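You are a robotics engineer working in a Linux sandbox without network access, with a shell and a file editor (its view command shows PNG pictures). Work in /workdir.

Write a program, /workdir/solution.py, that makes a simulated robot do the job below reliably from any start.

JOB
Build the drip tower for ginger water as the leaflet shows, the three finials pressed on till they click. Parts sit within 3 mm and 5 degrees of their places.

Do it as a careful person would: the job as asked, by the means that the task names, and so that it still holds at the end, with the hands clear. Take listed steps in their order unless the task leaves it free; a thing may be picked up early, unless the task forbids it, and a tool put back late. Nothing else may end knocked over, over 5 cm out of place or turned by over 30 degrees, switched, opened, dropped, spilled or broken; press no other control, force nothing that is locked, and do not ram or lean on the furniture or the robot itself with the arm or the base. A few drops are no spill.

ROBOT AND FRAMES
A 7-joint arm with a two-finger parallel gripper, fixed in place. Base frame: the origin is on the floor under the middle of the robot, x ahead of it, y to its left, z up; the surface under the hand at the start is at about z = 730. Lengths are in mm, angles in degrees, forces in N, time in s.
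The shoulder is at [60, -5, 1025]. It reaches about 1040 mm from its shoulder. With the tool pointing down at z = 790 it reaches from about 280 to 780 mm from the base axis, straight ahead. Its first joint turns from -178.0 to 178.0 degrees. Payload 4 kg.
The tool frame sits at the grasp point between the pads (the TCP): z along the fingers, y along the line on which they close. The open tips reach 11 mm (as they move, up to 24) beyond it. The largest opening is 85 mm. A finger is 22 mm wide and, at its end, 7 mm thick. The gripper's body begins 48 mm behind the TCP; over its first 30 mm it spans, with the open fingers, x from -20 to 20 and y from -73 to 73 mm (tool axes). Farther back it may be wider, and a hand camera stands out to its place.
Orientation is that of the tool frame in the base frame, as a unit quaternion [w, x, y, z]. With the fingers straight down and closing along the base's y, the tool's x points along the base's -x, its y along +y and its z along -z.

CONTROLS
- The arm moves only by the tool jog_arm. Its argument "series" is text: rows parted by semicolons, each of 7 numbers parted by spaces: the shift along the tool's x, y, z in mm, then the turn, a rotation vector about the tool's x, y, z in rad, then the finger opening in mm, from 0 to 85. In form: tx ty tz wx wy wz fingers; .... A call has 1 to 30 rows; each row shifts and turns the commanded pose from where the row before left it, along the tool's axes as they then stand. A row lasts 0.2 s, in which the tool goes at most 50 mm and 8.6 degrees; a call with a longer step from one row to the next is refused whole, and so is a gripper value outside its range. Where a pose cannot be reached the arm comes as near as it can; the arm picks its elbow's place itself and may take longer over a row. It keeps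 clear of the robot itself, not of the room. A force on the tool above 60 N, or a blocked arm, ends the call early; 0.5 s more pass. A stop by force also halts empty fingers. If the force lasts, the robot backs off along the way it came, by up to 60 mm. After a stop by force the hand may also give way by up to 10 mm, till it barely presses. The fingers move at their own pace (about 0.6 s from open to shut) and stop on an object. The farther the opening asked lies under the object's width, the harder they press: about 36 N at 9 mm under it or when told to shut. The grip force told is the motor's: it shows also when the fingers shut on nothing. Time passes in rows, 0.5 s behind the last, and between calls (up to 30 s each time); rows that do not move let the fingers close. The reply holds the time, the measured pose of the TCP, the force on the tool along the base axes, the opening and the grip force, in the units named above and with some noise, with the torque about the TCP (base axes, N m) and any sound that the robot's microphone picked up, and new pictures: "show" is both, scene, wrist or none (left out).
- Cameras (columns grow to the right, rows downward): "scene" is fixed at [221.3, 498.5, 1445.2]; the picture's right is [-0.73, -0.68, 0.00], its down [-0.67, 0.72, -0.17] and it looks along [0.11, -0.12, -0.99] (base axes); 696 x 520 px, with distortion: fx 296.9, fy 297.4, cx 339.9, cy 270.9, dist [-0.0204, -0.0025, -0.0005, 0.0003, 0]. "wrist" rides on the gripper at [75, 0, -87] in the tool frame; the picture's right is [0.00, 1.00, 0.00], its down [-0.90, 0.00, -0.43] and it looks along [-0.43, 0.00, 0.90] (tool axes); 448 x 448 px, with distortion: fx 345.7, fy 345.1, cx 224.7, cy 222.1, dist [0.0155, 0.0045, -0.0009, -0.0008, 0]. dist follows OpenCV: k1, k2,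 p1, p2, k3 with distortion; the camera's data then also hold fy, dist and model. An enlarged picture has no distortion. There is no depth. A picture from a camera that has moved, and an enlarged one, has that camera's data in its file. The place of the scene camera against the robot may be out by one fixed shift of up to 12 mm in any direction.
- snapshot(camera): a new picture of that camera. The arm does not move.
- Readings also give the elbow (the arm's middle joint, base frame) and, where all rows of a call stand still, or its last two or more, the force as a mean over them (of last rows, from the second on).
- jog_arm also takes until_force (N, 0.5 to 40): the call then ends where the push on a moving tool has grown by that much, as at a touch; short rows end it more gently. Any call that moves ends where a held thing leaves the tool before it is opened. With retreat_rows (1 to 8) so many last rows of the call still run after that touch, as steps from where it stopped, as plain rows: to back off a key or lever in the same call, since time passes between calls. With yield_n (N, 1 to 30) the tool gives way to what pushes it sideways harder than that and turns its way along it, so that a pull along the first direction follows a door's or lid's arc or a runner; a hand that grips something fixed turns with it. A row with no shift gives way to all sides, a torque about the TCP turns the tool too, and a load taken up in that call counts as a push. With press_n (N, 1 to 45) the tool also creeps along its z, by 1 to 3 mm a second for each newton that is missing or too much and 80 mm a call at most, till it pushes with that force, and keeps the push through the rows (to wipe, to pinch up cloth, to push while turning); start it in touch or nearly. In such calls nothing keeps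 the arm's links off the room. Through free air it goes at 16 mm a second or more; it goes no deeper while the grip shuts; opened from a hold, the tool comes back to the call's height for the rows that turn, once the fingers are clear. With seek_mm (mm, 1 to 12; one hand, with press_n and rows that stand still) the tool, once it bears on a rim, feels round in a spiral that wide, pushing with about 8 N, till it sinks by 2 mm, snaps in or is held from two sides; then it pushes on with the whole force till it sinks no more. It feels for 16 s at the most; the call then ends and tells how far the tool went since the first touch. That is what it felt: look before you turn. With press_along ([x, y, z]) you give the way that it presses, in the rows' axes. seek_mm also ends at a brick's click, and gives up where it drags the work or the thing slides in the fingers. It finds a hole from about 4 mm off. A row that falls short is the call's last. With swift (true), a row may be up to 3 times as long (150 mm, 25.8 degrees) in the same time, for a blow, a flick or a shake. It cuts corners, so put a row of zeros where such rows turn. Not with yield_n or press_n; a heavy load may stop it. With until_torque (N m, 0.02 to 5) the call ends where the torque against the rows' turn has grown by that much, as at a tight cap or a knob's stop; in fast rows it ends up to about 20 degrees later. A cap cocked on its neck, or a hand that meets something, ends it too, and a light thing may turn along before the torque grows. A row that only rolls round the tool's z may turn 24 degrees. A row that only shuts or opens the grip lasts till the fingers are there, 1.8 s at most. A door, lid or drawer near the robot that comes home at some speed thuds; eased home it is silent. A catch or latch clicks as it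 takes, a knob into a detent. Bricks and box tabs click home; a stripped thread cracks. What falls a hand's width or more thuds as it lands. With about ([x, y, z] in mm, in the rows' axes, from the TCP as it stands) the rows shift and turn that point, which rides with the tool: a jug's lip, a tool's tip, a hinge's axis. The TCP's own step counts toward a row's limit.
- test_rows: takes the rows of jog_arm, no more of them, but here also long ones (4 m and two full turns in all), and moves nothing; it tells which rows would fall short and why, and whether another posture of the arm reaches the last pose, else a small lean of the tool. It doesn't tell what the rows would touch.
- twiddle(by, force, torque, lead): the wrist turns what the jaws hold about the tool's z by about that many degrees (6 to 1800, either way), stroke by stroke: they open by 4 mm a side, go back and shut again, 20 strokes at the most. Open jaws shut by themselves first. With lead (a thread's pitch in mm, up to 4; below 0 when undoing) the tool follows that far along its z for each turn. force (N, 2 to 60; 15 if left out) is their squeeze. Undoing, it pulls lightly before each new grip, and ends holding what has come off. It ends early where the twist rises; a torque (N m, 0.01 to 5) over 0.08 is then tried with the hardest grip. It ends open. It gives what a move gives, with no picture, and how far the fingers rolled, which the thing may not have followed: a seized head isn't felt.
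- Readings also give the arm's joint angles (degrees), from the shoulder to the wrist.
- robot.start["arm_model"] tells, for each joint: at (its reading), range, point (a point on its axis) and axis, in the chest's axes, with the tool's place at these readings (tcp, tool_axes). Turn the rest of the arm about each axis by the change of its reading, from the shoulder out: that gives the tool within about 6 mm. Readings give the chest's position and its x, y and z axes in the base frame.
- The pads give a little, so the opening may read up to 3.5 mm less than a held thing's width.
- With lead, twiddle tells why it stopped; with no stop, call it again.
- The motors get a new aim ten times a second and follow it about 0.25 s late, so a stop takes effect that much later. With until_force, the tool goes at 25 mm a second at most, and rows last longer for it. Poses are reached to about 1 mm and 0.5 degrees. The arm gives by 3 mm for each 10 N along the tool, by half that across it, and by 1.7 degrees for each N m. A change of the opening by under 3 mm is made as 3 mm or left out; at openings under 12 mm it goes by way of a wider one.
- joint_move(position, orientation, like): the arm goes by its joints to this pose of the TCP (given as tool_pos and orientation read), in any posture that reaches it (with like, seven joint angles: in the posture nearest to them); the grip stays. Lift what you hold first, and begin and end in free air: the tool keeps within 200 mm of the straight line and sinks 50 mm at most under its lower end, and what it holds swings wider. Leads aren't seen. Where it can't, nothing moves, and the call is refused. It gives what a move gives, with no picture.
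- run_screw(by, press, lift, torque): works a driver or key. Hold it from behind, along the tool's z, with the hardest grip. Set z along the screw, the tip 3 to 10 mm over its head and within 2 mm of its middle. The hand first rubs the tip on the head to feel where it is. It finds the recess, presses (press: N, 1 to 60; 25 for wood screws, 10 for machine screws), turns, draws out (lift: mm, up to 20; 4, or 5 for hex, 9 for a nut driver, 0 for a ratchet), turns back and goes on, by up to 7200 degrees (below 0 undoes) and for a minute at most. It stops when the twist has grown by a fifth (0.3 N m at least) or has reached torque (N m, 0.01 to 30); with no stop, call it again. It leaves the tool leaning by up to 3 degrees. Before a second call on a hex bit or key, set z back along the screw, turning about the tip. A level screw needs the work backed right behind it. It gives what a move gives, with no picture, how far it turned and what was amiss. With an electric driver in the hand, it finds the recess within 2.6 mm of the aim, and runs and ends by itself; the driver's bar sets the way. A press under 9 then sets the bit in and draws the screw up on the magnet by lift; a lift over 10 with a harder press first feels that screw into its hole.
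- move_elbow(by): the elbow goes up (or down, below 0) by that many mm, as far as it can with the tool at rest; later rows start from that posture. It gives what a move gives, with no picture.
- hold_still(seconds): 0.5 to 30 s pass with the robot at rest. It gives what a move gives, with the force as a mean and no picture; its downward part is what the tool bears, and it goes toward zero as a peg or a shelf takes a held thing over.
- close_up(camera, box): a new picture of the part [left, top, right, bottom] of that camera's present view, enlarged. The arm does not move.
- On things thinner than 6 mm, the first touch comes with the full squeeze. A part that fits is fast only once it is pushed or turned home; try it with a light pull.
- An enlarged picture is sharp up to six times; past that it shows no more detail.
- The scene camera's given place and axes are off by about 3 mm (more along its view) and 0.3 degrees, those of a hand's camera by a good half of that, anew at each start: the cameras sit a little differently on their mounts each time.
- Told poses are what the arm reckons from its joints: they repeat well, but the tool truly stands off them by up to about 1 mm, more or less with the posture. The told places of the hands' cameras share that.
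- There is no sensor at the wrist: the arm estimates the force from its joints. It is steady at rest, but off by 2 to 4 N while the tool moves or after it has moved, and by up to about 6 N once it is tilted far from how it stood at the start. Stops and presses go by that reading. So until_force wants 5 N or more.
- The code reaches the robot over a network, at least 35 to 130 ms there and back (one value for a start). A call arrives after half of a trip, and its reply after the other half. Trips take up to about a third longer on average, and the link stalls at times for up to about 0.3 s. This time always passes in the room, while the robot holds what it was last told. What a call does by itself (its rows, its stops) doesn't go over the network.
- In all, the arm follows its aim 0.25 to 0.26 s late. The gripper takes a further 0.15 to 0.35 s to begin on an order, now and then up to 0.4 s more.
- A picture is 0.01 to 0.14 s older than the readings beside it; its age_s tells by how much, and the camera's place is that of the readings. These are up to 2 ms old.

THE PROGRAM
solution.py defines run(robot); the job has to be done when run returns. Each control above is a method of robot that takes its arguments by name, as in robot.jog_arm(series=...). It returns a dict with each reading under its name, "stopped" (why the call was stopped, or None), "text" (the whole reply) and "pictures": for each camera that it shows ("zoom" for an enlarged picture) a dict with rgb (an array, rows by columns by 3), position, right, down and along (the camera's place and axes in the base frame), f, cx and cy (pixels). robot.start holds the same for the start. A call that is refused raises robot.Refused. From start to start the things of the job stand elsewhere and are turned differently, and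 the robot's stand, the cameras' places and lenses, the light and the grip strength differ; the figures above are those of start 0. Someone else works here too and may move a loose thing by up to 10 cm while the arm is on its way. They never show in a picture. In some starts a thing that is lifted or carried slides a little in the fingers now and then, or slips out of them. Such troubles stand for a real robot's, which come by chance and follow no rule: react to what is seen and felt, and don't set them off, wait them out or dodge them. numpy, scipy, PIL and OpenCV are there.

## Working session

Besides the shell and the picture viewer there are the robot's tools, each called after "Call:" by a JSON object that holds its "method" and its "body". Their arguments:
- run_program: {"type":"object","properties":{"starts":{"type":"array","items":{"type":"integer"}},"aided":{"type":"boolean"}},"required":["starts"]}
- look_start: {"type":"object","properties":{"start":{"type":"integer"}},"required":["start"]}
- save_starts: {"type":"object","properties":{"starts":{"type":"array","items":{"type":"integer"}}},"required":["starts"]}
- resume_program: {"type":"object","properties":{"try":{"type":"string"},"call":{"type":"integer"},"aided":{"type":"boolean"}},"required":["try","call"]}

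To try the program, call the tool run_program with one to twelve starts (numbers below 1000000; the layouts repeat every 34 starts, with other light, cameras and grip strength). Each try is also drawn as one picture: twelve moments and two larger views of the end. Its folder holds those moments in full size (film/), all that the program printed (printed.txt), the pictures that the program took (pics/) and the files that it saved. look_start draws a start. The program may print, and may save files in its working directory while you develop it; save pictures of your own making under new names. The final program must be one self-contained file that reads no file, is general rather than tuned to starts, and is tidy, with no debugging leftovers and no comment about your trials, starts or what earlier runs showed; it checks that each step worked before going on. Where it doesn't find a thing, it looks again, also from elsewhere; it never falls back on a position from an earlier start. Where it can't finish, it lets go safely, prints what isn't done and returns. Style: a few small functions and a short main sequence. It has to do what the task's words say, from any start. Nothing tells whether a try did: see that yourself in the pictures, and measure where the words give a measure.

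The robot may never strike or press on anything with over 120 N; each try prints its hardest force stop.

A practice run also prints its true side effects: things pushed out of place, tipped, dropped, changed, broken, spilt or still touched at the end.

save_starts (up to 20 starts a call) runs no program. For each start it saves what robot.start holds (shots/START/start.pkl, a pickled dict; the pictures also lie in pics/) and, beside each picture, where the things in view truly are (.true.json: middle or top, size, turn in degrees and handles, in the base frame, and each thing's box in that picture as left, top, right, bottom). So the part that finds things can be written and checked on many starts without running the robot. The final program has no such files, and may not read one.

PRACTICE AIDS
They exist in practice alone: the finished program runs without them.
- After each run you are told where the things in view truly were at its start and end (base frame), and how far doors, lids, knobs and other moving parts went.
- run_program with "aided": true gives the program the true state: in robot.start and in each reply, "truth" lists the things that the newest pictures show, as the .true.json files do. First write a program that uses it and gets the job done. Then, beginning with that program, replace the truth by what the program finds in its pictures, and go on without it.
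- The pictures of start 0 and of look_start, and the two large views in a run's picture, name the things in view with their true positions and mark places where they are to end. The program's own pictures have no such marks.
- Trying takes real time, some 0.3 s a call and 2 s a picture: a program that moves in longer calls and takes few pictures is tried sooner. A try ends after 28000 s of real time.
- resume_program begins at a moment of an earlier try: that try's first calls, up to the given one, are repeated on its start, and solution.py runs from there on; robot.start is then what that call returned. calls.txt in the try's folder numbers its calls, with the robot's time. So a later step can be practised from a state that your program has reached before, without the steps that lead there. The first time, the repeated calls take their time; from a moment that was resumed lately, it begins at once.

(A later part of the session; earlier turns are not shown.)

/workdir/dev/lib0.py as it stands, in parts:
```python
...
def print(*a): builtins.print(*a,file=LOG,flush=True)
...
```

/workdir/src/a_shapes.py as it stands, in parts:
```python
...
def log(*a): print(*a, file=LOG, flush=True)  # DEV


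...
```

```bash
cd /workdir/dev && cat > st.sh <<'E'
#!/bin/bash
# one line per step: base, seat, drift, lag, in, placed
d=$(ls -d /workdir/runs/*_start$1 | tail -1)
grep calibrate $d/log.txt | head -1
python3 - $d/log.txt "${2:-.}" <<'P'
import re,sys
for blk in open(sys.argv[1]).read().split('== ')[1:]:
    name=blk.split('\n')[0]
    if not re.search(sys.argv[2],name): continue
    def last(p):
        m=re.findall(p,blk); return ' '.join('%.1f'%float(x) for x in m[-1].split()) if m else '-'
    print('%-7s'%name[:7],'sl',last(r"slant (\d+)"),'| base',last(r' base \S+ \[(.*?)\]'),'| drift',last(r'drift \[(.*?)\]')[:-4],'| lag',last(r'lag \[(.*?)\]'),'| in',last(r' in \[(.*?)\]'),'| pl',last(r'placed \S+ \[(.*?)\]'),'SLID'*blk.count('SLID'))
P
E
chmod +x st.sh; for s in 1 26 9; do ./st.sh $s "carafe|funnel|basket|deck|valve|tank|lid"; done
```

```text
calibrate [ 0.7  1.7  2.2  0.1 -0.1 -0.2 -1.7  0.7 -0. ] cost 7.2 5
carafe  sl 16.0 | base 0.0 0.3 -0.2 | drift 0.7 -0.3 | lag 0.0 -0.1 0.1 | in 0.2 0.6 -0.1 | pl 0.2 1.2 0.9 SLID
deck 32 sl 1.0 | base -0.3 -0.8 0.1 | drift  | lag -0.2 -0.2 0.2 | in 0.8 0.3 0.8 | pl 0.5 0.5 0.7 
funnel  sl 16.0 | base 0.6 0.2 -0.8 | drift -0.2 0.2 | lag 0.0 -0.0 -0.3 | in 0.3 -0.0 -0.3 | pl 0.7 0.1 0.9 
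ginger  sl 0.0 | base 1.1 0.3 -1.2 | drift 0.5 0.1  | lag -0.1 -0.3 -0.2 | in 0.3 -0.0 -0.1 | pl 0.9 0.9 0.8 
cumin b sl 0.0 | base 0.9 0.6 -1.4 | drift 1.1 0.8 | lag -0.5 0.6 0.3 | in -0.0 -0.0 -0.2 | pl 1.0 -0.7 1.0 
lemon p sl 0.0 | base 0.4 0.3 -1.4 | drift 1.8 0.4  | lag -0.3 -0.3 0.0 | in 0.4 -0.3 -0.2 | pl 0.4 0.2 1.2 
deck 69 sl - | base - | drift  | lag - | in - | pl - 
calibrate [ 0.5  1.4 -1.5  0.1 -0.1 -0.1  0.7  0.3  0.1] cost 7.2 5
carafe  sl 0.0 | base 0.8 0.7 -1.0 | drift 0.0 0.2 | lag -0.3 0.2 0.1 | in 0.1 0.7 -0.1 | pl 1.2 0.4 0.0 
deck 29 sl 0.0 | base -0.0 0.1 0.1 | drift  | lag 0.3 0.2 -0.0 | in 0.8 0.9 0.6 | pl 0.5 0.3 0.7 
funnel  sl 0.0 | base 1.1 0.4 -1.3 | drift 0.4 0.3  | lag 0.1 0.3 -0.5 | in 0.1 -0.5 -0.1 | pl 0.0 -0.4 0.9 
ginger  sl 0.0 | base 1.1 0.2 -1.4 | drift 0.5 -0.3  | lag -0.2 -0.4 -0.4 | in 0.6 0.0 -0.4 | pl 0.8 0.9 0.2 
cumin b sl 0.0 | base 1.0 0.7 -1.5 | drift 1.4 0.7 | lag -0.5 0.2 -0.4 | in -0.0 0.5 -0.3 | pl 0.4 -0.0 0.6 
lemon p sl 0.0 | base 1.0 0.7 -1.5 | drift 1.7 0.7 | lag -0.2 -0.1 0.0 | in -0.2 0.2 -0.1 | pl 0.0 0.2 1.2 
deck 66 sl 8.0 | base 0.1 -0.5 -0.2 | drift  | lag 0.3 -0.1 0.1 | in 0.6 -0.0 1.1 | pl -0.2 0.5 0.4 
valve 8 sl - | base - | drift  | lag - | in - | pl - 
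calibrate [-0.8  3.1 -0.5  0.1 -0.1 -0.2 -1.3 -2.   0.2] cost 12.4 5
carafe  sl 0.0 | base 0.9 -0.2 -0.7 | drift 0.0 -0.7 | lag -0.0 0.1 -0.2 | in 0.3 0.2 -0.4 | pl 1.2 0.7 0.7 
deck 30 sl 0.0 | base -0.3 -0.2 0.1 | drift  | lag 0.5 0.3 -0.2 | in 0.9 0.0 1.2 | pl 0.6 0.1 0.2 
funnel  sl 15.0 | base 0.2 0.2 -0.2 | drift 0.7 0.0  | lag 0.6 -0.1 -0.1 | in 1.4 0.0 1.8 | pl -0.4 -0.1 1.0 
ginger  sl 0.0 | base 0.8 -0.1 -1.3 | drift -0.8 -0.0  | lag 0.4 0.1 -0.8 | in 0.0 -0.2 -0.1 | pl 1.0 0.4 0.3 
cumin b sl 0.0 | base 0.7 -0.0 -1.2 | drift 0.0 0.2 | lag 0.5 -0.2 -0.4 | in 0.6 0.4 0.1 | pl 0.3 1.0 0.6 
lemon p sl 8.0 | base 0.7 -0.4 -1.0 | drift 0.3 1.2 | lag 0.1 -0.1 -0.5 | in 0.7 0.5 -0.4 | pl 0.5 0.2 0.7 
deck 65 sl 0.0 | base -0.3 -0.3 0.1 | drift  | lag -0.1 0.5 -0.2 | in 0.3 0.4 2.0 | pl -0.1 -1.3 0.2 
valve 8 sl 0.0 | base 0.7 -0.3 -1.5 | drift 0.2 0.7  | lag 0.7 -0.2 0.1 | in 0.6 0.4 0.2 | pl 0.5 0.5 1.3 
tank 88 sl 0.0 | base -1.0 -0.1 0.1 | drift 0.1 1.0 | lag 0.3 -0.6 -0.0 | in 0.0 -0.1 -1.0 | pl -1.2 -0.5 -0.5 
lid 923 sl 8.0 | base 0.1 -0.1 -0.9 | drift -1.1 0.4 | lag 0.7 -0.2 -0.9 | in 0.3 0.0 -0.2 | pl 0.3 0.5 0.4 
```

```bash
cd /workdir/dev && cat t11.py; grep -nE "^(6[0-9][0-9]) " ../runs/025_start17/calls.txt | awk '$2>868 && $2<886' | tr '\n' ';' | cut -c1-900; rm -f ../v/a.png; python3 t11.py 17 830 925 300
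```

```text
from crash import *
# t11.py START tag name [t0 t1]: overlays
L=looks(rundir(sys.argv[1])); t0,t1=float(sys.argv[2]),float(sys.argv[3]); ims=[]
from PIL import ImageDraw
S=int(sys.argv[4]) if len(sys.argv)>4 else 400
for l in L:
    if t0<=l['time']<=t1:
        v=view_of(l); v.rgb=255*(v.rgb/255)**0.7; v.free0=v.free
        ex=l['extra'] if isinstance(l['extra'],list) else [l['extra']]
        if l['tag'] in('base','hold'): ex=[e.moved(l['at']) for e in ex]
        im=Image.fromarray(v.rgb.clip(0,255).astype('u1')).resize((S,S),Image.LANCZOS); D=ImageDraw.Draw(im); k=S/v.rgb.shape[1]
        for x,y in (v.project(outline(v,ex)[0])+.5)*k-.5: D.rectangle([x,y,x+1,y+1],fill=(0,255,0))
        D.text((3,3),'%s %.0f'%(l['tag'],l['time']),fill='red'); ims.append(im)
hcat(ims,'../v/a.png',1640)
```

View /workdir/v/a.png

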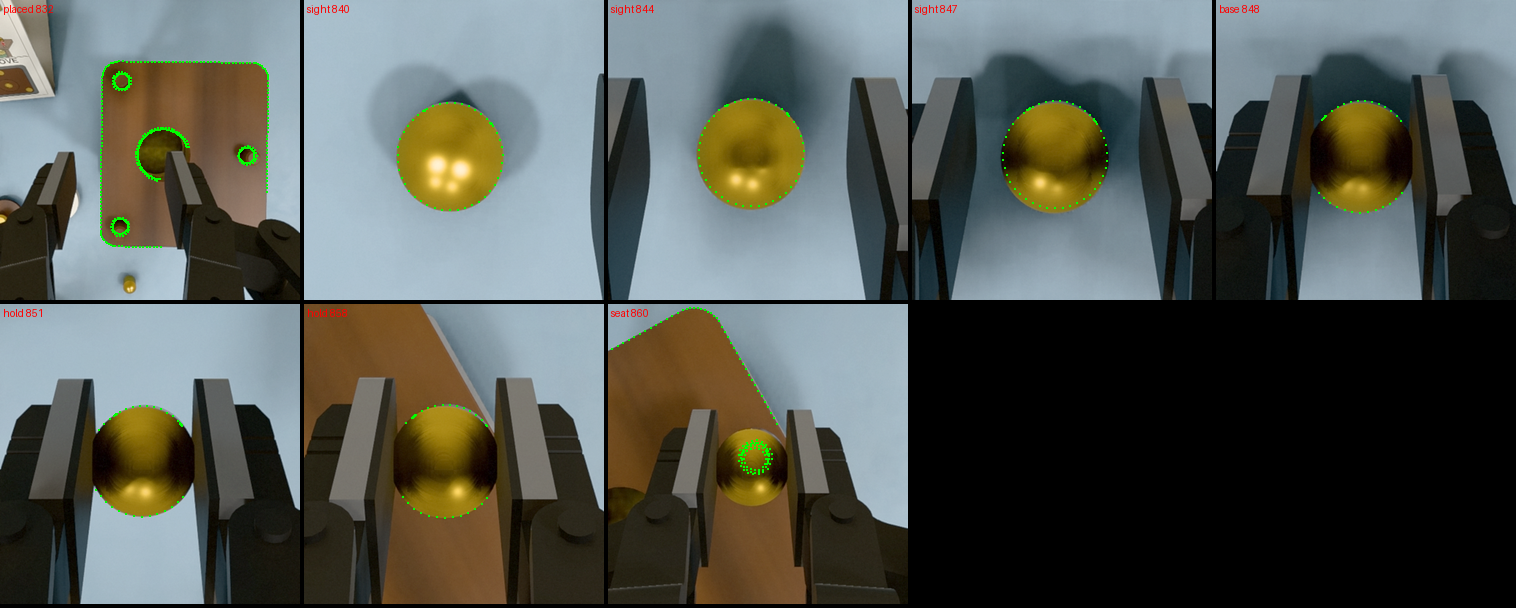

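```bash
cd /workdir && ls && wc -l src/*.py && cat build.sh && cat src/a_shapes.py
```

```text
build.sh
dev
pics
runs
shots
solution.py
src
src_bak1
start0
top.py
v
  285 src/a_shapes.py
  210 src/b_vision.py
  174 src/c_find.py
  166 src/d_hand.py
   55 src/e_arm.py
  207 src/f_bench.py
  313 src/g_build.py
   18 src/h_dev.py
 1428 total
#!/bin/bash
# ./build.sh -> dev build with logging; ./build.sh final -> clean build
cd /workdir
if [ "$1" = final ]; then cat src/*.py | grep -v '# DEV$' > solution.py; else cat src/*.py > solution.py; fi
python3 -c "import ast;ast.parse(open('/workdir/solution.py').read())" && wc -l solution.py
"""Builds the drip tower: finds the parts with the hand camera and sets them together in the leaflet's order.

Lengths are in mm. A pose is a 4 x 4 matrix; a part's z runs up its axis from its lowest point.
"""
from collections import Counter
from copy import copy
from functools import lru_cache
from itertools import islice

import cv2
import numpy as np
from scipy.ndimage import distance_transform_edt, maximum_filter
from scipy.optimize import least_squares
from scipy.spatial import ConvexHull
from scipy.spatial.transform import Rotation

TABLE = 730.0
UP = np.array([0.0, 0.0, 1.0])


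class Trouble(Exception):
    """A step that did not work."""


class Lost(Trouble):
    """A step that did not work, after which the table has to be looked over again."""


LOG = open("log.txt", "w")  # DEV
np.set_printoptions(precision=1, suppress=True, linewidth=200)  # DEV
def log(*a): print(*a, file=LOG, flush=True)  # DEV


# ---------------------------------------------------------------- poses

def pose(at=(0, 0, 0), turn=np.eye(3)):
    result = np.eye(4)
    result[:3, :3], result[:3, 3] = turn, at
    return result


def spin(axes, *degrees):
    return pose(turn=Rotation.from_euler(axes, degrees[0] if len(axes) == 1 else degrees, degrees=True).as_matrix())


def carry(by, points):
    return np.asarray(points, float) @ by[:3, :3].T + by[:3, 3]


def inverse(of):
    return pose(-of[:3, :3].T @ of[:3, 3], of[:3, :3].T)


def shifted(of, by):
    return pose(of[:3, 3] + by, of[:3, :3])


def twist(six):
    return pose(six[:3], Rotation.from_rotvec(six[3:]).as_matrix())


def unit(vectors):
    return vectors / (np.linalg.norm(vectors, axis=-1, keepdims=True) + 1e-9)


def bearing(vector):
    return np.degrees(np.arctan2(vector[1], vector[0]))


def slant(of):
    return np.degrees(np.arccos(np.clip(of[2, 2], -1, 1)))


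def circle(radius, height, spacing=1.5):
    """Points on a level circle, and its outward directions there."""
    angles = np.linspace(0, 2 * np.pi, max(16, int(2 * np.pi * radius / spacing)), endpoint=False)
    out = np.c_[np.cos(angles), np.sin(angles), 0 * angles]
    return out * radius + height * UP, out


# ---------------------------------------------------------------- shapes

class Round:
    """A turned part. Its profile of (radius, height) runs from the foot outwards, up and back to the axis.

    rim is the circle that shows best from above; grips are heights for the finger tips, the best first.
    """
    CELL, MARGIN = 0.25, 30

    def __init__(self, name, colour, profile, rim, grips=()):
        self.name, self.colour, self.rim, self.grips = name, colour, rim, grips
        self.profile = np.array(profile, float)
        self.radius, self.height = self.profile.max(0)
        self.middle = UP * self.height / 2
        self.reach = np.hypot(self.radius, self.height / 2)
        self.normals = unit(np.diff(self.profile, axis=0)[:, ::-1] * [1, -1])
        size = (np.array([self.height + 2 * self.MARGIN, self.radius + self.MARGIN]) / self.CELL).astype(int)
        corners = np.round((self.profile + [0, self.MARGIN]) / self.CELL).astype(np.int32)
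        solid = cv2.fillPoly(np.zeros(size, np.uint8), [corners], 1)
        self.field = (distance_transform_edt(1 - solid) - distance_transform_edt(solid)) * self.CELL

    def distance(self, points):
        cells = np.stack([points[..., 2] + self.MARGIN, np.hypot(points[..., 0], points[..., 1])], -1) / self.CELL
        kept = np.clip(cells, 0, np.array(self.field.shape) - 1)
        index = (kept + 0.49).astype(int)
        return self.field[index[..., 0], index[..., 1]] + np.linalg.norm(cells - kept, axis=-1) * self.CELL

    def edges(self, eye):
        """Points and directions of the creases and outlines that face the eye."""
        points, directions = [], []
        for (radius, height), before, after in zip(self.profile[1:-1], self.normals[:-1], self.normals[1:]):
            ring, out = circle(radius, height)
            sight = eye - ring
            first, second = (((n[0] * out + n[1] * UP) * sight).sum(1) > 0 for n in (before, after))
            shown = (first != second) | ((before @ after < 0.87) & (first | (self.colour == "glass")))
            points.append(ring[shown])
            directions.append(np.cross(UP, out[shown]))
        for start, end, (across, upward) in zip(self.profile[:-1], self.profile[1:], self.normals):
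            cosine = (across * start[0] - upward * (eye[2] - start[1])) / (across * np.hypot(*eye[:2]) + 1e-9)
            length = np.linalg.norm(end - start)
            if across > 0.1 and abs(cosine) < 0.97 and length > 1.5:
                line = start + np.outer((np.arange(int(length / 1.5)) + 0.5) / int(length / 1.5), end - start)
                for angle in np.arctan2(eye[1], eye[0]) + np.arccos(cosine) * np.array([1, -1]):
                    plane = np.array([[np.cos(angle), np.sin(angle), 0], UP])
                    points.append(line @ plane)
                    directions.append(np.tile((end - start) @ plane / length, (len(line), 1)))
        return np.vstack(points), np.vstack(directions)

    def skin(self, eye):
        """Points that face the eye and show the part's colour."""
        points = [np.zeros((0, 3))]
        for start, end, (across, upward) in zip(self.profile[:-1], self.profile[1:], self.normals):
            count = int(np.linalg.norm(end - start) / 4) + 1
            for radius, height in start + np.outer((np.arange(count) + 0.5) / count, end - start):
                if radius > min(self.radius * 0.85, self.radius - 7 * (self.radius < 23)) and across > -0.1:
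                    ring, out = circle(radius, height, 6)
                    points.append(ring[((across * out + upward * UP) * unit(eye - ring)).sum(1) > 0.4])
        return np.vstack(points)

    def hull(self):
        """Points all over the outside."""
        heights = np.linspace(0, self.height, int(self.height / 10) + 2)
        return np.vstack([circle(self.width_at(height) / 2, height, 12)[0] for height in heights])

    def width_at(self, height):
        row = self.field[int((height + self.MARGIN) / self.CELL)]
        return 2 * self.CELL * np.flatnonzero(row <= 0.3).max()

    def lying(self):
        """The poses in which it can lie on its side on the table, its middle over the origin."""
        outline = np.vstack([self.profile, self.profile * [-1, 1]])
        hull, poses = ConvexHull(outline), []
        for ends, (across, upward, offset) in zip(outline[hull.simplices], hull.equations):
            if across > 0.5 and np.linalg.norm(ends[0] - ends[1]) > max(9, self.height / 6):
                turn = spin("y", np.degrees(np.arctan2(across, -upward)))
                poses.append(shifted(turn, (TABLE - offset) * UP - carry(turn, self.middle) * [1, 1, 0]))
        return poses


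class Plate:
    """A flat part with round corners; holes are (x, y, radius, chamfer), the large one first."""

    def __init__(self, name, colour, size, holes=(), corner=12):
        self.name, self.colour, self.holes = name, colour, holes
        self.size, self.height = np.array(size, float), size[2]
        self.middle = UP * self.height / 2
        self.reach = self.radius = np.linalg.norm(self.size) / 2 - 4
        ring, out = circle(corner, self.height)
        points, outs = [ring + np.sign(out) * (self.size / 2 - corner)], [out]
        for out in np.array([[1, 0, 0], [0, 1, 0], [-1, 0, 0], [0, -1, 0]]):
            along = np.cross(UP, out)
            half = abs(along) @ self.size / 2 - corner - 1
            points.append(out * self.size / 2 + np.outer(np.arange(-half, half, 2.5), along) + self.height * UP)
            outs.append(np.tile(out, (len(points[-1]), 1)))
        self.outline, self.out = np.vstack(points), np.vstack(outs)

    def distance(self, points):
        beyond = abs(points - self.middle) - self.size / 2
        result = np.linalg.norm(np.maximum(beyond, 0), axis=-1) + np.minimum(beyond.max(-1), 0)
        for x, y, radius, _ in self.holes[:1]:
            inside = np.maximum(radius - np.hypot(points[..., 0] - x, points[..., 1] - y), 0)
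            result = np.where(inside > 0, np.hypot(inside, np.maximum(result, 0)), result)
        return result

    def edges(self, eye):
        facing = (self.out * unit(eye - self.outline)).sum(1) > 0.1
        points, outs = [self.outline, self.outline[facing] - self.height * UP], [self.out, self.out[facing]]
        for x, y, radius, chamfer in self.holes:
            for ring, out in (circle(radius, self.height - chamfer, 1), circle(radius + chamfer, self.height, 2)):
                points.append(ring + [x, y, 0])
                outs.append(out)
        return np.vstack(points), np.cross(UP, np.vstack(outs))

    def skin(self, eye):
        grid = np.stack(np.meshgrid(*(np.linspace(4 - half, half - 4, 9) for half in self.size[:2] / 2), self.height), -1)
        points = grid.reshape(-1, 3)
        for x, y, radius, _ in self.holes:
            points = points[np.hypot(points[:, 0] - x, points[:, 1] - y) > radius + 4]
        return points

    def hull(self):
        return np.vstack([self.outline[::5], self.outline[::5] - self.height * UP])


def basket(name, colour, top):
    return Round(name, colour, [(0, 0), (21.9, 0), (22.9, 1), (22.9, 6), (27.05, 6), (27.05, top - 0.6), (26.5, top), (24.7, top),
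                                (23.5, top - 1.2), (23.5, top - 8), (0, top - 8)], rim=(27, top), grips=(top - 16, top - 12))


AXIS = np.array([0.0, -15.0, 0.0])
POST_PLACES = [AXIS + carry(spin("z", angle), [60, 0, 0]) for angle in (90, 210, 330)]
POST_HOLES = [(x, y, 5.45, 1.1) for x, y, _ in POST_PLACES]

BASE = Plate("base", "neutral", (156, 140, 22), [(0, -15, 29.8, 1.2)] + POST_HOLES)
DECK = Plate("deck", "wood", (132, 118, 12), [(0, -15, 18, 1.2)] + POST_HOLES)
RACK = Plate("rack", "neutral", (215, 137, 34), corner=5)
LEAFLET = Plate("leaflet", "neutral", (440, 310, 6))
CARAFE = Round("carafe", "glass", [(0, 0), (29.1, 0), (29.1, 45), (27, 62), (25.2, 62), (27, 45), (27, 4), (0, 4)],
               rim=(26.6, 62), grips=(28, 36))
PALE_POST = Round("pale post", "pale wood", [(0, 0), (4, 0), (5, 1), (5, 14), (9, 14), (9, 99), (5, 99), (5, 122), (4, 123), (0, 123)],
                  rim=(9, 99), grips=(70, 82, 55))
DARK_POST = Round("dark post", "dark wood", [(0, 0), (9, 0), (9, 122), (5, 122), (5, 143), (4, 144), (0, 144)],
                  rim=(9, 122), grips=(93, 105, 78))
FUNNEL = Round("funnel", "neutral", [(0, 0), (4, 0), (17.4, 18), (17.4, 28), (27.05, 28), (27.05, 55.4), (26.5, 56), (24.7, 56),
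                                     (23.5, 54.8), (23.5, 32), (0, 32)], rim=(27, 56), grips=(35, 42))
FILTER = Round("filter disc", "neutral", [(0, 0), (22.5, 0), (22.5, 2.5), (6.4, 2.5), (6.4, 16), (5.4, 17), (0, 17)],
               rim=(22.5, 2.5), grips=(10,))
GINGER = basket("ginger basket", "magenta", 34)
CUMIN = basket("cumin basket", "green", 26)
LEMON = basket("lemon peel basket", "gold", 26)
FINIAL = Round("finial", "gold", [(0, 0), (10.5, 0), (10.5, 12), (9.7, 15.5), (7.4, 18.9), (4, 21.2), (0, 22)], rim=(10.5, 13), grips=(4, 7))
VALVE = Round("valve", "gold", [(0, 0), (2.5, 0), (17.4, 18.5), (17.4, 28), (20.9, 28), (20.9, 47.4), (20.3, 48), (11.9, 48),
                                (10.6, 46.7), (10.6, 34), (0, 34)], rim=(20.8, 48), grips=(32, 37))
TANK = Round("tank", "glass", [(0, 0), (9.7, 0), (9.7, 12), (23, 12), (28.9, 18), (28.9, 74), (25.8, 74), (25.8, 18), (0, 18)],
             rim=(28.9, 74), grips=(44, 54))
LID = Round("lid", "wood", [(0, 0), (24, 0), (25, 1), (25, 6), (29.3, 6), (29.3, 14), (8, 14), (10.9, 25), (8.2, 28), (0, 28)],
            rim=(29.3, 14), grips=(17, 20))
RING = Round("ring", "neutral", [(0, 0), (29, 0), (29, 18), (11.5, 18), (10.3, 16.8), (10.3, 1), (0, 1)], rim=(29, 18))

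# The leaflet's steps: the part, the place of its foot in the base's frame, and how far it slides into or onto its seat.
STEPS = [(CARAFE, AXIS + 18 * UP, 4),
         *[(PALE_POST, place + 8 * UP, 14) for place in POST_PLACES],
         (DECK, 107 * UP, 24),
         (FUNNEL, AXIS + 91 * UP, 28),
         (FILTER, AXIS + 123 * UP, 24),
         (GINGER, AXIS + 141 * UP, 6),
         (CUMIN, AXIS + 169 * UP, 6),
         (LEMON, AXIS + 189 * UP, 6),
         *[(DARK_POST, place + 119 * UP, 12) for place in POST_PLACES],
         (DECK, 241 * UP, 22),
         *[(FINIAL, place + 253 * UP, 10) for place in POST_PLACES],
         (VALVE, AXIS + 225 * UP, 28),
         (TANK, AXIS + 261 * UP, 12),
         (LID, AXIS + 327 * UP, 6)]
DROPS = {FILTER: 14}  # how high over its seat a part is let go where the fingers have no room to follow it in
STOCK = Counter([BASE, RACK, RING] + [shape for shape, _, _ in STEPS])
MOVABLE = {shape for shape, _, _ in STEPS} - {PALE_POST, DARK_POST}  # parts that may be set aside on the table
RACK_PLACES = [(side * x, y, 0) for side in (1, -1) for x in (-83.5, -33.5, 16.5) for y in (-31, 31)]
NESTS = {  # how high over the table a part stands in a holder
    (RACK, PALE_POST): 20, (RACK, DARK_POST): 12, (RACK, FUNNEL): 6, (RACK, VALVE): 6, (RING, TANK): 1}


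class Thing:
    """A shape at a pose."""

    def __init__(self, shape, at):
        self.shape, self.pose = shape, at

    @property
    def middle(self):
        return carry(self.pose, self.shape.middle)

    def moved(self, by):
        return Thing(self.shape, by @ self.pose)

    def distance(self, points):
        return self.shape.distance(carry(inverse(self.pose), points))

    def covers(self, point, margin):
        """Whether the point lies in the thing's bulk, or over or under it."""
        heights = np.linspace(TABLE, TABLE + 150, 31)
        local = carry(inverse(self.pose), np.c_[np.tile(point[:2], (31, 1)), heights]) - self.shape.middle
        if isinstance(self.shape, Plate):
            return (abs(local) < self.shape.size / 2 + [margin, margin, 3]).all(1).any()
        return ((np.hypot(*local.T[:2]) < self.shape.radius + margin) & (abs(local[:, 2]) < self.shape.height / 2 + 3)).any()
```

```bash
cd /workdir && cat src/b_vision.py src/c_find.py
```

```text
# ---------------------------------------------------------------- pictures

CAMERA = np.array([75.0, 0.0, -87.0])  # in the tool's frame
NEUTRAL = (0.18, -0.14)  # log of red / green and of blue / green of a grey thing, less the table's
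HUES = {"table": (142, 40, 0.11), "gold": (-84, 19, 0.25), "wood": (-56, 19, 0.2), "magenta": (20, 40, 0.3), "green": (-140, 35, 0.3)}


def table_tint(pictures):
    """The log of the table's colour in this light: it is the bluest large thing in view."""
    pixels = np.log(np.vstack([cv2.blur(p["rgb"], (3, 3))[::4, ::4].reshape(-1, 3) for p in pictures]) + 10.0)
    pixels = pixels[pixels[:, 1] > np.log(70)]
    blueness = pixels[:, 2] - pixels[:, 0]
    return np.median(pixels[blueness > np.percentile(blueness, 88) - 0.15], axis=0)


def beyond_table(table, points):
    """How far the points lie outside the table, which is given by the lines of its edges."""
    return (points[..., :2] @ table[:, :2].T + table[:, 2]).max(-1)


def sample(image, pixels):
    flat = pixels.reshape(-1, 2).astype(np.float32)
    padded = np.pad(flat, ((0, 512 - len(flat) % 512), (0, 0))).reshape(-1, 512, 2)
    values = cv2.remap(image, padded, None, cv2.INTER_LINEAR)
    return values.reshape(-1, *image.shape[2:])[:len(flat)].reshape(*pixels.shape[:-1], *image.shape[2:])


class View:
    """A picture freed of distortion, with its camera's pose and the pixels that the fingers leave free."""

    def __init__(self, picture, tool, opening, tint, offset, correction):
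        self.lens = np.array([[picture["f"], 0, picture["cx"]], [0, picture.get("fy", picture["f"]), picture["cy"]], [0, 0, 1]])
        rgb = picture["rgb"].astype(np.float32)
        if "dist" in picture:
            maps = cv2.initUndistortRectifyMap(self.lens, np.array(picture["dist"]), None, self.lens, rgb.shape[1::-1], cv2.CV_32F)
            rgb = np.maximum(cv2.remap(rgb, *maps, cv2.INTER_CUBIC, borderMode=cv2.BORDER_REPLICATE), 0)
        self.rgb, self.tint, self.cache = rgb, tint, {}
        axes = Rotation.from_matrix(np.c_[picture["right"], picture["down"], picture["along"]]).as_matrix()
        self.told = pose(picture["position"] - offset, axes)
        self.camera = self.told if correction is None else self.told @ correction
        self.free = np.pad(np.ones(np.array(rgb.shape[:2]) - 8, np.float32), 4)
        for corners, wide in finger_blocks(opening):
            self.blank(carry(tool, prism(corners, wide, 20)))

    @property
    def eye(self):
        return self.camera[:3, 3]

    def project(self, points):
        seen = carry(inverse(self.camera), points) @ self.lens.T
        return seen[..., :2] / np.maximum(seen[..., 2:], 5)

    def pixel_size(self, point):
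        return max(carry(inverse(self.camera), point)[2], 20) / self.lens[0, 0]

    def without(self, things, table):
        """The picture with these things blanked out, and with them all that lies beyond the table's edges."""
        rows, columns = np.indices(self.free.shape)
        rays = np.dstack([columns, rows, np.ones_like(rows)]) @ (self.camera[:3, :3] @ np.linalg.inv(self.lens)).T
        spots = self.eye + rays * (TABLE - self.eye[2]) / np.minimum(rays[..., 2:], -0.01)
        view = copy(self)
        view.free, view.cache = self.free * (beyond_table(table, spots) < 0), {}
        for thing in things:
            view.blank(carry(thing.pose, thing.shape.hull()))
        return view

    def blank(self, points):
        points = points[carry(inverse(self.camera), points)[:, 2] > 5]
        if len(points):
            corners = np.clip(self.project(points[:, None] + 1.5 * np.r_[np.eye(3), -np.eye(3)]), -5000, 5000)
            cv2.fillConvexPoly(self.free, cv2.convexHull(corners.reshape(-1, 2).astype(np.int32)), 0)

    def gradients(self, blur):
        """The colour's slopes along columns and rows, in units of the picture's grain."""
        if ("slope", blur) not in self.cache:
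            image = np.sqrt(cv2.GaussianBlur(self.rgb, (0, 0), blur) + 25)
            slopes = [cv2.Sobel(image, cv2.CV_32F, *order) for order in ((1, 0), (0, 1))]
            grain = np.percentile(np.sqrt((slopes[0] ** 2 + slopes[1] ** 2).sum(2))[self.rgb.max(2) > 50], 35) + 0.02
            self.cache["slope", blur] = [slope / grain for slope in slopes]
        return self.cache["slope", blur]

    def edge_ways(self, blur):
        """Cosine and sine of twice each pixel's edge angle, fading where there is no edge."""
        if ("way", blur) not in self.cache:
            x, y = self.gradients(blur)
            xx, yy, xy = (x * x).sum(2), (y * y).sum(2), (x * y).sum(2)
            self.cache["way", blur] = np.dstack([xx - yy, 2 * xy]) * (self.free / (xx + yy + 9))[..., None]
        return self.cache["way", blur]

    def colour(self, name):
        """How much each pixel is of this colour, from 0 to 1."""
        if name not in self.cache:
            red, green, blue = cv2.split(np.log(cv2.GaussianBlur(self.rgb, (0, 0), 0.7) + 10) - np.float32(self.tint))
            u, v = red - green - NEUTRAL[0], blue - green - NEUTRAL[1]
            if name == "neutral":
                match = np.clip((0.13 - np.hypot(u, v)) / 0.05, 0, 1) * (green > -1.15)
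            elif name == "no table":
                match = np.clip(np.maximum(red - green, green - blue) / 0.1, 0, 1)
            elif name == "glass":
                match = np.clip((0.32 - np.hypot(u + 0.08, v - 0.05)) / 0.1, 0, 1)
            else:
                hue, spread, least = HUES[name.split()[-1]]
                off = abs((np.degrees(np.arctan2(v, u)) - hue + 180) % 360 - 180)
                match = np.clip((spread - off) / 6 + 0.5, 0, 1) * np.clip(np.hypot(u, v) / least * 2 - 1, 0, 1)
                darkness = np.clip((u - 0.15 * green - 0.4) / 0.08, 0, 1)
                match *= {"pale wood": 1 - darkness, "dark wood": darkness}.get(name, 1)
            self.cache[name] = (match * self.free).astype(np.float32)
        return self.cache[name]


# ---------------------------------------------------------------- fitting shapes to pictures

RAY_STEPS = np.geomspace(2, 260, 50)


def in_sight(view, points, blockers):
    shown = sample(view.free, view.project(points)) > 0.99
    ways = unit(view.eye - points)
    for thing in blockers:
        near = shown & (np.linalg.norm(np.cross(thing.middle - points, ways), axis=1) < thing.shape.reach + 5)
        if thing.shape.colour != "glass" and near.any():
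            shown[near] = thing.distance(points[near, None] + ways[near, None] * RAY_STEPS[:, None]).min(1) > -0.5
    return shown


def outline(view, things, others=()):
    """The visible edge points of the things, and the edges' directions there."""
    edges = [(thing.pose, *thing.shape.edges(carry(inverse(thing.pose), view.eye))) for thing in things]
    points = np.vstack([carry(at, points) for at, points, _ in edges])
    directions = np.vstack([directions @ at[:3, :3].T for at, _, directions in edges])
    shown = in_sight(view, points, {*things, *others})
    return points[shown], directions[shown]


def across_edges(view, points, directions):
    pixels = view.project(points)
    return pixels, unit(view.project(points + 0.2 * directions) - pixels)[:, ::-1] * [1, -1]


def nearest_edges(view, pixels, normals, reach):
    """For each pixel, the offset along its normal to the likeliest edge within reach, and that edge's weight."""
    steps = np.linspace(-1, 1, 2 * int(min(reach * 2.5 + 2, 30)) + 1) * (reach * 2.5 + 1)
    spots = pixels[:, None] + normals[:, None] * steps[:, None]
    x, y = (sample(slope, spots) for slope in view.gradients(0.9))
    nx, ny = normals[:, :1, None], normals[:, 1:, None]
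    over, along = ((x * nx + y * ny) ** 2).sum(2), ((x * ny - y * nx) ** 2).sum(2)
    before, peak, after = np.sqrt(over[:, :-2]), np.sqrt(over[:, 1:-1]), np.sqrt(over[:, 2:])
    offsets = steps[1:-1] + (steps[1] - steps[0]) * (after - before) / (2 * np.maximum(2 * peak - before - after, 1e-6))
    clearness = np.maximum((over - 2 * along) / (over + 6), 0)[:, 1:-1] * (peak > before) * (peak >= after)
    weights = clearness * np.exp(-0.5 * (offsets / reach) ** 2)
    rows, best = np.arange(len(pixels)), (weights * peak ** 0.4).argmax(1)
    return np.where(weights[rows, best] > 0, offsets[rows, best], 0), weights[rows, best]


def refine(views, things, freedom, others=(), axes=np.eye(3), reach=2.0):
    """Draws the things' edges onto the pictures', all as one. freedom: how far they may shift and turn along the axes.

    Returns the move that does it and the share of the edges that the pictures then bear out.
    """
    scale = np.r_[freedom[:3], np.radians(freedom[3:])]
    pivot, change, support = pose(things[0].middle, axes), np.zeros(6), 0.0
    others = [thing for thing in others if thing not in things]

    def move(by):
        return pivot @ twist(by * scale) @ inverse(pivot)

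    for step, narrowing in enumerate((1, 1, 0.6, 0.4, 0.25, 0.15, 0.1, 0.1)):
        if step in (0, 3):
            drawn = move(change)
            outlines = [(view, *outline(view, [thing.moved(drawn) for thing in things], others)) for view in views]
        since, *nudged = (move(change + 0.01 * row) @ inverse(drawn) for row in np.eye(7, 6, -1))
        matrix, vector, found = np.eye(6), -change, []
        for view, points, directions in outlines:
            if len(points) >= 8:
                size = view.pixel_size(things[0].middle)
                spread = max(reach * narrowing / size, 0.35 / size, 0.9)
                pixels, normals = across_edges(view, carry(since, points), directions @ since[:3, :3].T)
                offsets, weights = nearest_edges(view, pixels, normals, spread)
                slopes = np.stack([((view.project(carry(by, points)) - pixels) * normals).sum(1) / 0.01 for by in nudged])
                weighted = slopes * weights / (2 * spread) ** 2
                matrix, vector, found = matrix + weighted @ slopes.T, vector + weighted @ offsets, found + list(weights)
        change, support = change + np.linalg.solve(matrix, vector), sum(found) / max(len(found), 30)
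    return move(change), support


def slide(views, things, span, others=(), axes=np.eye(3)[:2]):
    """Tries the things at every shift within span along two axes; returns the best move and how well the edges agree there."""
    step = max(0.6, span / 25, 1.1 * min(view.pixel_size(things[0].middle) for view in views))
    line = np.arange(-int(span / step), int(span / step) + 1) * step
    shifts = np.stack(np.meshgrid(line, line), -1).reshape(-1, 2) @ axes
    total, count = np.zeros(len(shifts)), 0
    for view in views:
        points, directions = outline(view, things, others)
        points, directions = (values[::len(points) // 150 + 1] for values in (points, directions))
        if len(points):
            x, y = across_edges(view, points, directions)[1].T
            blur = 0.9 if view.pixel_size(things[0].middle) > 0.33 else 2.0
            ways = sample(view.edge_ways(blur), view.project(points[:, None] + shifts))
            total, count = total + np.einsum("psc,cp->s", ways, [x * x - y * y, 2 * x * y]), count + len(points)
    return pose(shifts[total.argmax()]), total.max() / max(count, 30)


def colour_share(views, thing, others=()):
    shares = []
    for view in views:
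        points = carry(thing.pose, thing.shape.skin(carry(inverse(thing.pose), view.eye)))
        shares += list(sample(view.colour(thing.shape.colour), view.project(points))[in_sight(view, points, {thing, *others})])
    return np.mean(shares) if shares else 0.0


# ---------------------------------------------------------------- finding things

class Chart:
    """A level grid on which the pictures are laid over one another."""

    def __init__(self, views, middle, span, cell=2.0):
        line = np.arange(-span, span + 1, cell)
        self.views, self.cell = views, cell
        self.places = np.stack(np.meshgrid(middle[0] + line, middle[1] + line, 0), -1)[:, :, 0]

    def laid(self, height, layer):
        """The mean over the pictures of a layer, as it shows at this height."""
        total, count = 0, 0
        for view in self.views:
            plane = view.lens @ inverse(view.camera)[:3] @ np.c_[np.eye(4, 2) * self.cell, [*self.places[0, 0, :2], height, 1]]
            values, free = (cv2.warpPerspective(image, plane, self.places.shape[1::-1], flags=cv2.INTER_LINEAR | cv2.WARP_INVERSE_MAP)
                            for image in (layer(view), view.free))
            total, count = total + np.atleast_3d(values), count + free
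        return np.squeeze(total / np.maximum(count, 1)[..., None])

    def colour(self, name, height):
        return self.laid(height, lambda view: view.colour(name))

    def round_mean(self, image, inner, outer, weight=np.ones_like):
        line = np.arange(-int(outer / self.cell), int(outer / self.cell) + 1) * self.cell
        x, y = np.meshgrid(line, line)
        band = np.clip(np.minimum(np.hypot(x, y) - inner, outer - np.hypot(x, y)) / self.cell, 0, 1)
        return cv2.filter2D(image, -1, band * weight(2 * np.arctan2(y, x)) / band.sum())

    def peaks(self, score):
        rows, columns = np.nonzero((score == maximum_filter(score, 9)) & (score > 0.1))
        return self.places[rows, columns][np.argsort(-score[rows, columns])]

    def rims(self, shape):
        """Where a circle like the shape's rim shows in its colour, the likeliest place first."""
        radius, height = shape.rim

        def ways(view):
            turn = np.radians(2 * bearing(view.camera[:, 0]))
            return view.edge_ways(0.9) @ np.float32([[np.cos(turn), np.sin(turn)], [np.sin(turn), -np.cos(turn)]])

        edges, band = self.laid(TABLE + height + 2, ways), (radius - self.cell, radius + self.cell)
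        score = self.round_mean(edges[..., 0], *band, np.cos) + self.round_mean(edges[..., 1], *band, np.sin)
        return self.peaks(score * self.round_mean(maximum_filter(self.colour(shape.colour, TABLE + height), 3), *band))

    def matches(self, image, pattern, span, yaws):
        """The level poses at which a pattern of weights, given as a function of x and y, fits the image best."""
        line = np.arange(-int(span / self.cell), int(span / self.cell) + 1) * self.cell
        grid = np.stack(np.meshgrid(line, line, 0), -1)[:, :, 0]
        scores, turns = np.zeros_like(image), np.zeros_like(image)
        for yaw in yaws:
            score = cv2.filter2D(image, -1, pattern(*np.moveaxis(carry(spin("z", -yaw), grid), -1, 0)[:2]))
            scores, turns = np.maximum(score, scores), np.where(score > scores, np.float32(yaw), turns)
        for spot in self.peaks(scores):
            column, row, _ = np.round((spot - self.places[0, 0]) / self.cell).astype(int)
            yield pose(spot + TABLE * UP) @ spin("z", turns[row, column])

    def boxes(self, image, length, width):
        def pattern(x, y):
            beyond = np.maximum(abs(x) - length / 2, abs(y) - width / 2)
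            inner, outer = (beyond < 0) * (0.25 + (beyond > -10)), (beyond > 0) & (beyond < 10)
            return inner / inner.sum() - outer / outer.sum()

        return self.matches(image, pattern, np.hypot(length, width) / 2 + 16, range(0, 180, 3))

    def patches(self, shape):
        """Where a patch shows against the table that could be the shape on its side, the likeliest place first."""
        height = TABLE + 0.8 * shape.radius
        image = self.laid(height, lambda view: view.colour(shape.colour) * view.colour("no table"))
        return self.boxes(image, 0.8 * max(shape.height, 1.5 * shape.radius), 1.6 * shape.radius)

    def leaflet(self):
        """The leaflet leans back from a long straight foot that has table before it and at both ends."""
        def pattern(x, y):
            around = (abs(x) < 250) & (abs(y) < 30) & ((y < 0) | (abs(x) > 215))
            sheet = (abs(x) < 205) & (y > 0) & (y < 60)
            return around * (1 + 4 * (y > 0)) / around.sum() - sheet / sheet.sum()

        foot = next(self.matches(2 * self.colour("table", TABLE) - 1, pattern, 260, range(-130, 50, 2)))
        return Thing(LEAFLET, foot @ spin("x", 60) @ pose([0, LEAFLET.size[1] / 2, -LEAFLET.height]))

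    def clear_spots(self, radius):
        """Places within easy reach that have this much bare table all round them, the roomiest first."""
        room = distance_transform_edt(self.colour("table", TABLE) > 0.7) * self.cell
        reach = np.linalg.norm((self.places - SHOULDER)[..., :2], axis=-1)
        return self.peaks(room * (room > radius) * (reach > 330) * (reach < 740))[:6] + TABLE * UP

    def table_edges(self):
        table = cv2.erode(np.uint8(self.colour("table", TABLE) > 0.6), np.ones((3, 3)))
        _, labels, stats, _ = cv2.connectedComponentsWithStats(table)
        return ConvexHull(self.places[labels == 1 + stats[1:, -1].argmax()][:, :2]).equations


def best_views(views, point, count=4):
    """The sharpest pictures of a point."""
    showing = [view for view in views if sample(view.free, view.project(point + 12 * np.eye(3))).min() > 0.99]
    showing.sort(key=lambda view: view.pixel_size(point))
    return [view for view in showing[:count] if view.pixel_size(point) < 2 * showing[0].pixel_size(point)]


def freedom_of(thing):
    """How far from a first guess a thing at rest may be, along and about the base axes."""
    if thing.shape is DECK:
        return [4, 4, 4, 4, 4, 4]
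    if isinstance(thing.shape, Plate):
        return [4, 4, 0.01, 0.01, 0.01, 3]
    return [3, 3, 0.01, 0.01, 0.01, 0.01] if slant(thing.pose) < 15 else [3, 3, 0.7, 1.5, 1.5, 8]


def likeness(views, thing, known):
    """How well the pictures bear out the thing's edges and colour, from 0 to 1."""
    edges = np.mean([refine([view], [thing], [0.3, 0.3, 0.01, 0.01, 0.01, 0.01], known, reach=1)[1] for view in views])
    return edges * min(1, 0.1 + 1.3 * colour_share(views, thing, known)) * (1.25 if thing.shape.colour == "glass" else 1)


def best_fit(views, guesses, span, known):
    """The best of several guesses at one thing, drawn onto the pictures, after its likeness."""
    views, fits = best_views(views, guesses[0].middle), [(0.0, guesses[0])]
    slid = sorted(((*slide(views, [guess], span, known), guess) for guess in guesses if views), key=lambda entry: -entry[1])
    for move, _, thing in slid[:1 + len(slid) // 12]:
        thing = thing.moved(move)
        for reach in (4, 2):
            thing = thing.moved(refine(views, [thing], freedom_of(thing), known, reach=reach)[0])
        fits.append((likeness(views, thing, known), thing))
    return max(fits, key=lambda fit: fit[0])


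def overlap(thing, other):
    """Whether two things would take up the same room."""
    if (thing.shape, other.shape) in NESTS or (other.shape, thing.shape) in NESTS:
        return False
    return thing.covers(other.middle, other.shape.radius * 0.2) or other.covers(thing.middle, thing.shape.radius * 0.2)


def standing_at(shape, spot, known):
    """The shape upright at a spot, on the table or in its holder."""
    lifts = [NESTS[thing.shape, shape] for thing in known if (thing.shape, shape) in NESTS and thing.covers(spot, 0)]
    return Thing(shape, pose([*spot[:2], TABLE + max(lifts, default=0)]))


def standing_guesses(chart, shape, known):
    """Yields the guesses at one thing after the other, each with the span over which to slide them."""
    if isinstance(shape, Plate):
        lifts, turns = ((0, 11), range(0, 360, 90)) if shape is DECK else ((0,), (0, 180))
        for at in chart.boxes(chart.colour(shape.colour, TABLE + shape.height), *shape.size[:2]):
            yield [Thing(shape, shifted(at, lift * UP) @ spin("z", turn)) for turn in turns for lift in lifts], 8
    elif shape in (PALE_POST, DARK_POST):
        for rack in (thing for thing in known if thing.shape is RACK):
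            for spot in carry(rack.pose, RACK_PLACES):
                yield [standing_at(shape, spot, known)], 7
    if isinstance(shape, Round):
        for spot in chart.rims(shape):
            yield [standing_at(shape, spot, known)], 4


def lying_guesses(shape, at):
    spot = shifted(at, -at[2, 3] * UP)
    return [Thing(shape, spot @ spin("z", yaw) @ rest) for rest in shape.lying() for yaw in range(0, 360, 15)]


def likeliest(fits, known, least):
    """The things of those fits, best first, that have room and are still missing from the stock."""
    chosen = []
    for score, thing in sorted(fits, key=lambda fit: -fit[0]):
        present = known + chosen
        if score > least and missing(thing.shape, present) and not any(overlap(thing, other) for other in present):
            chosen.append(thing)
    return chosen


def missing(shape, known):
    return STOCK[shape] - sum(thing.shape is shape for thing in known)
```

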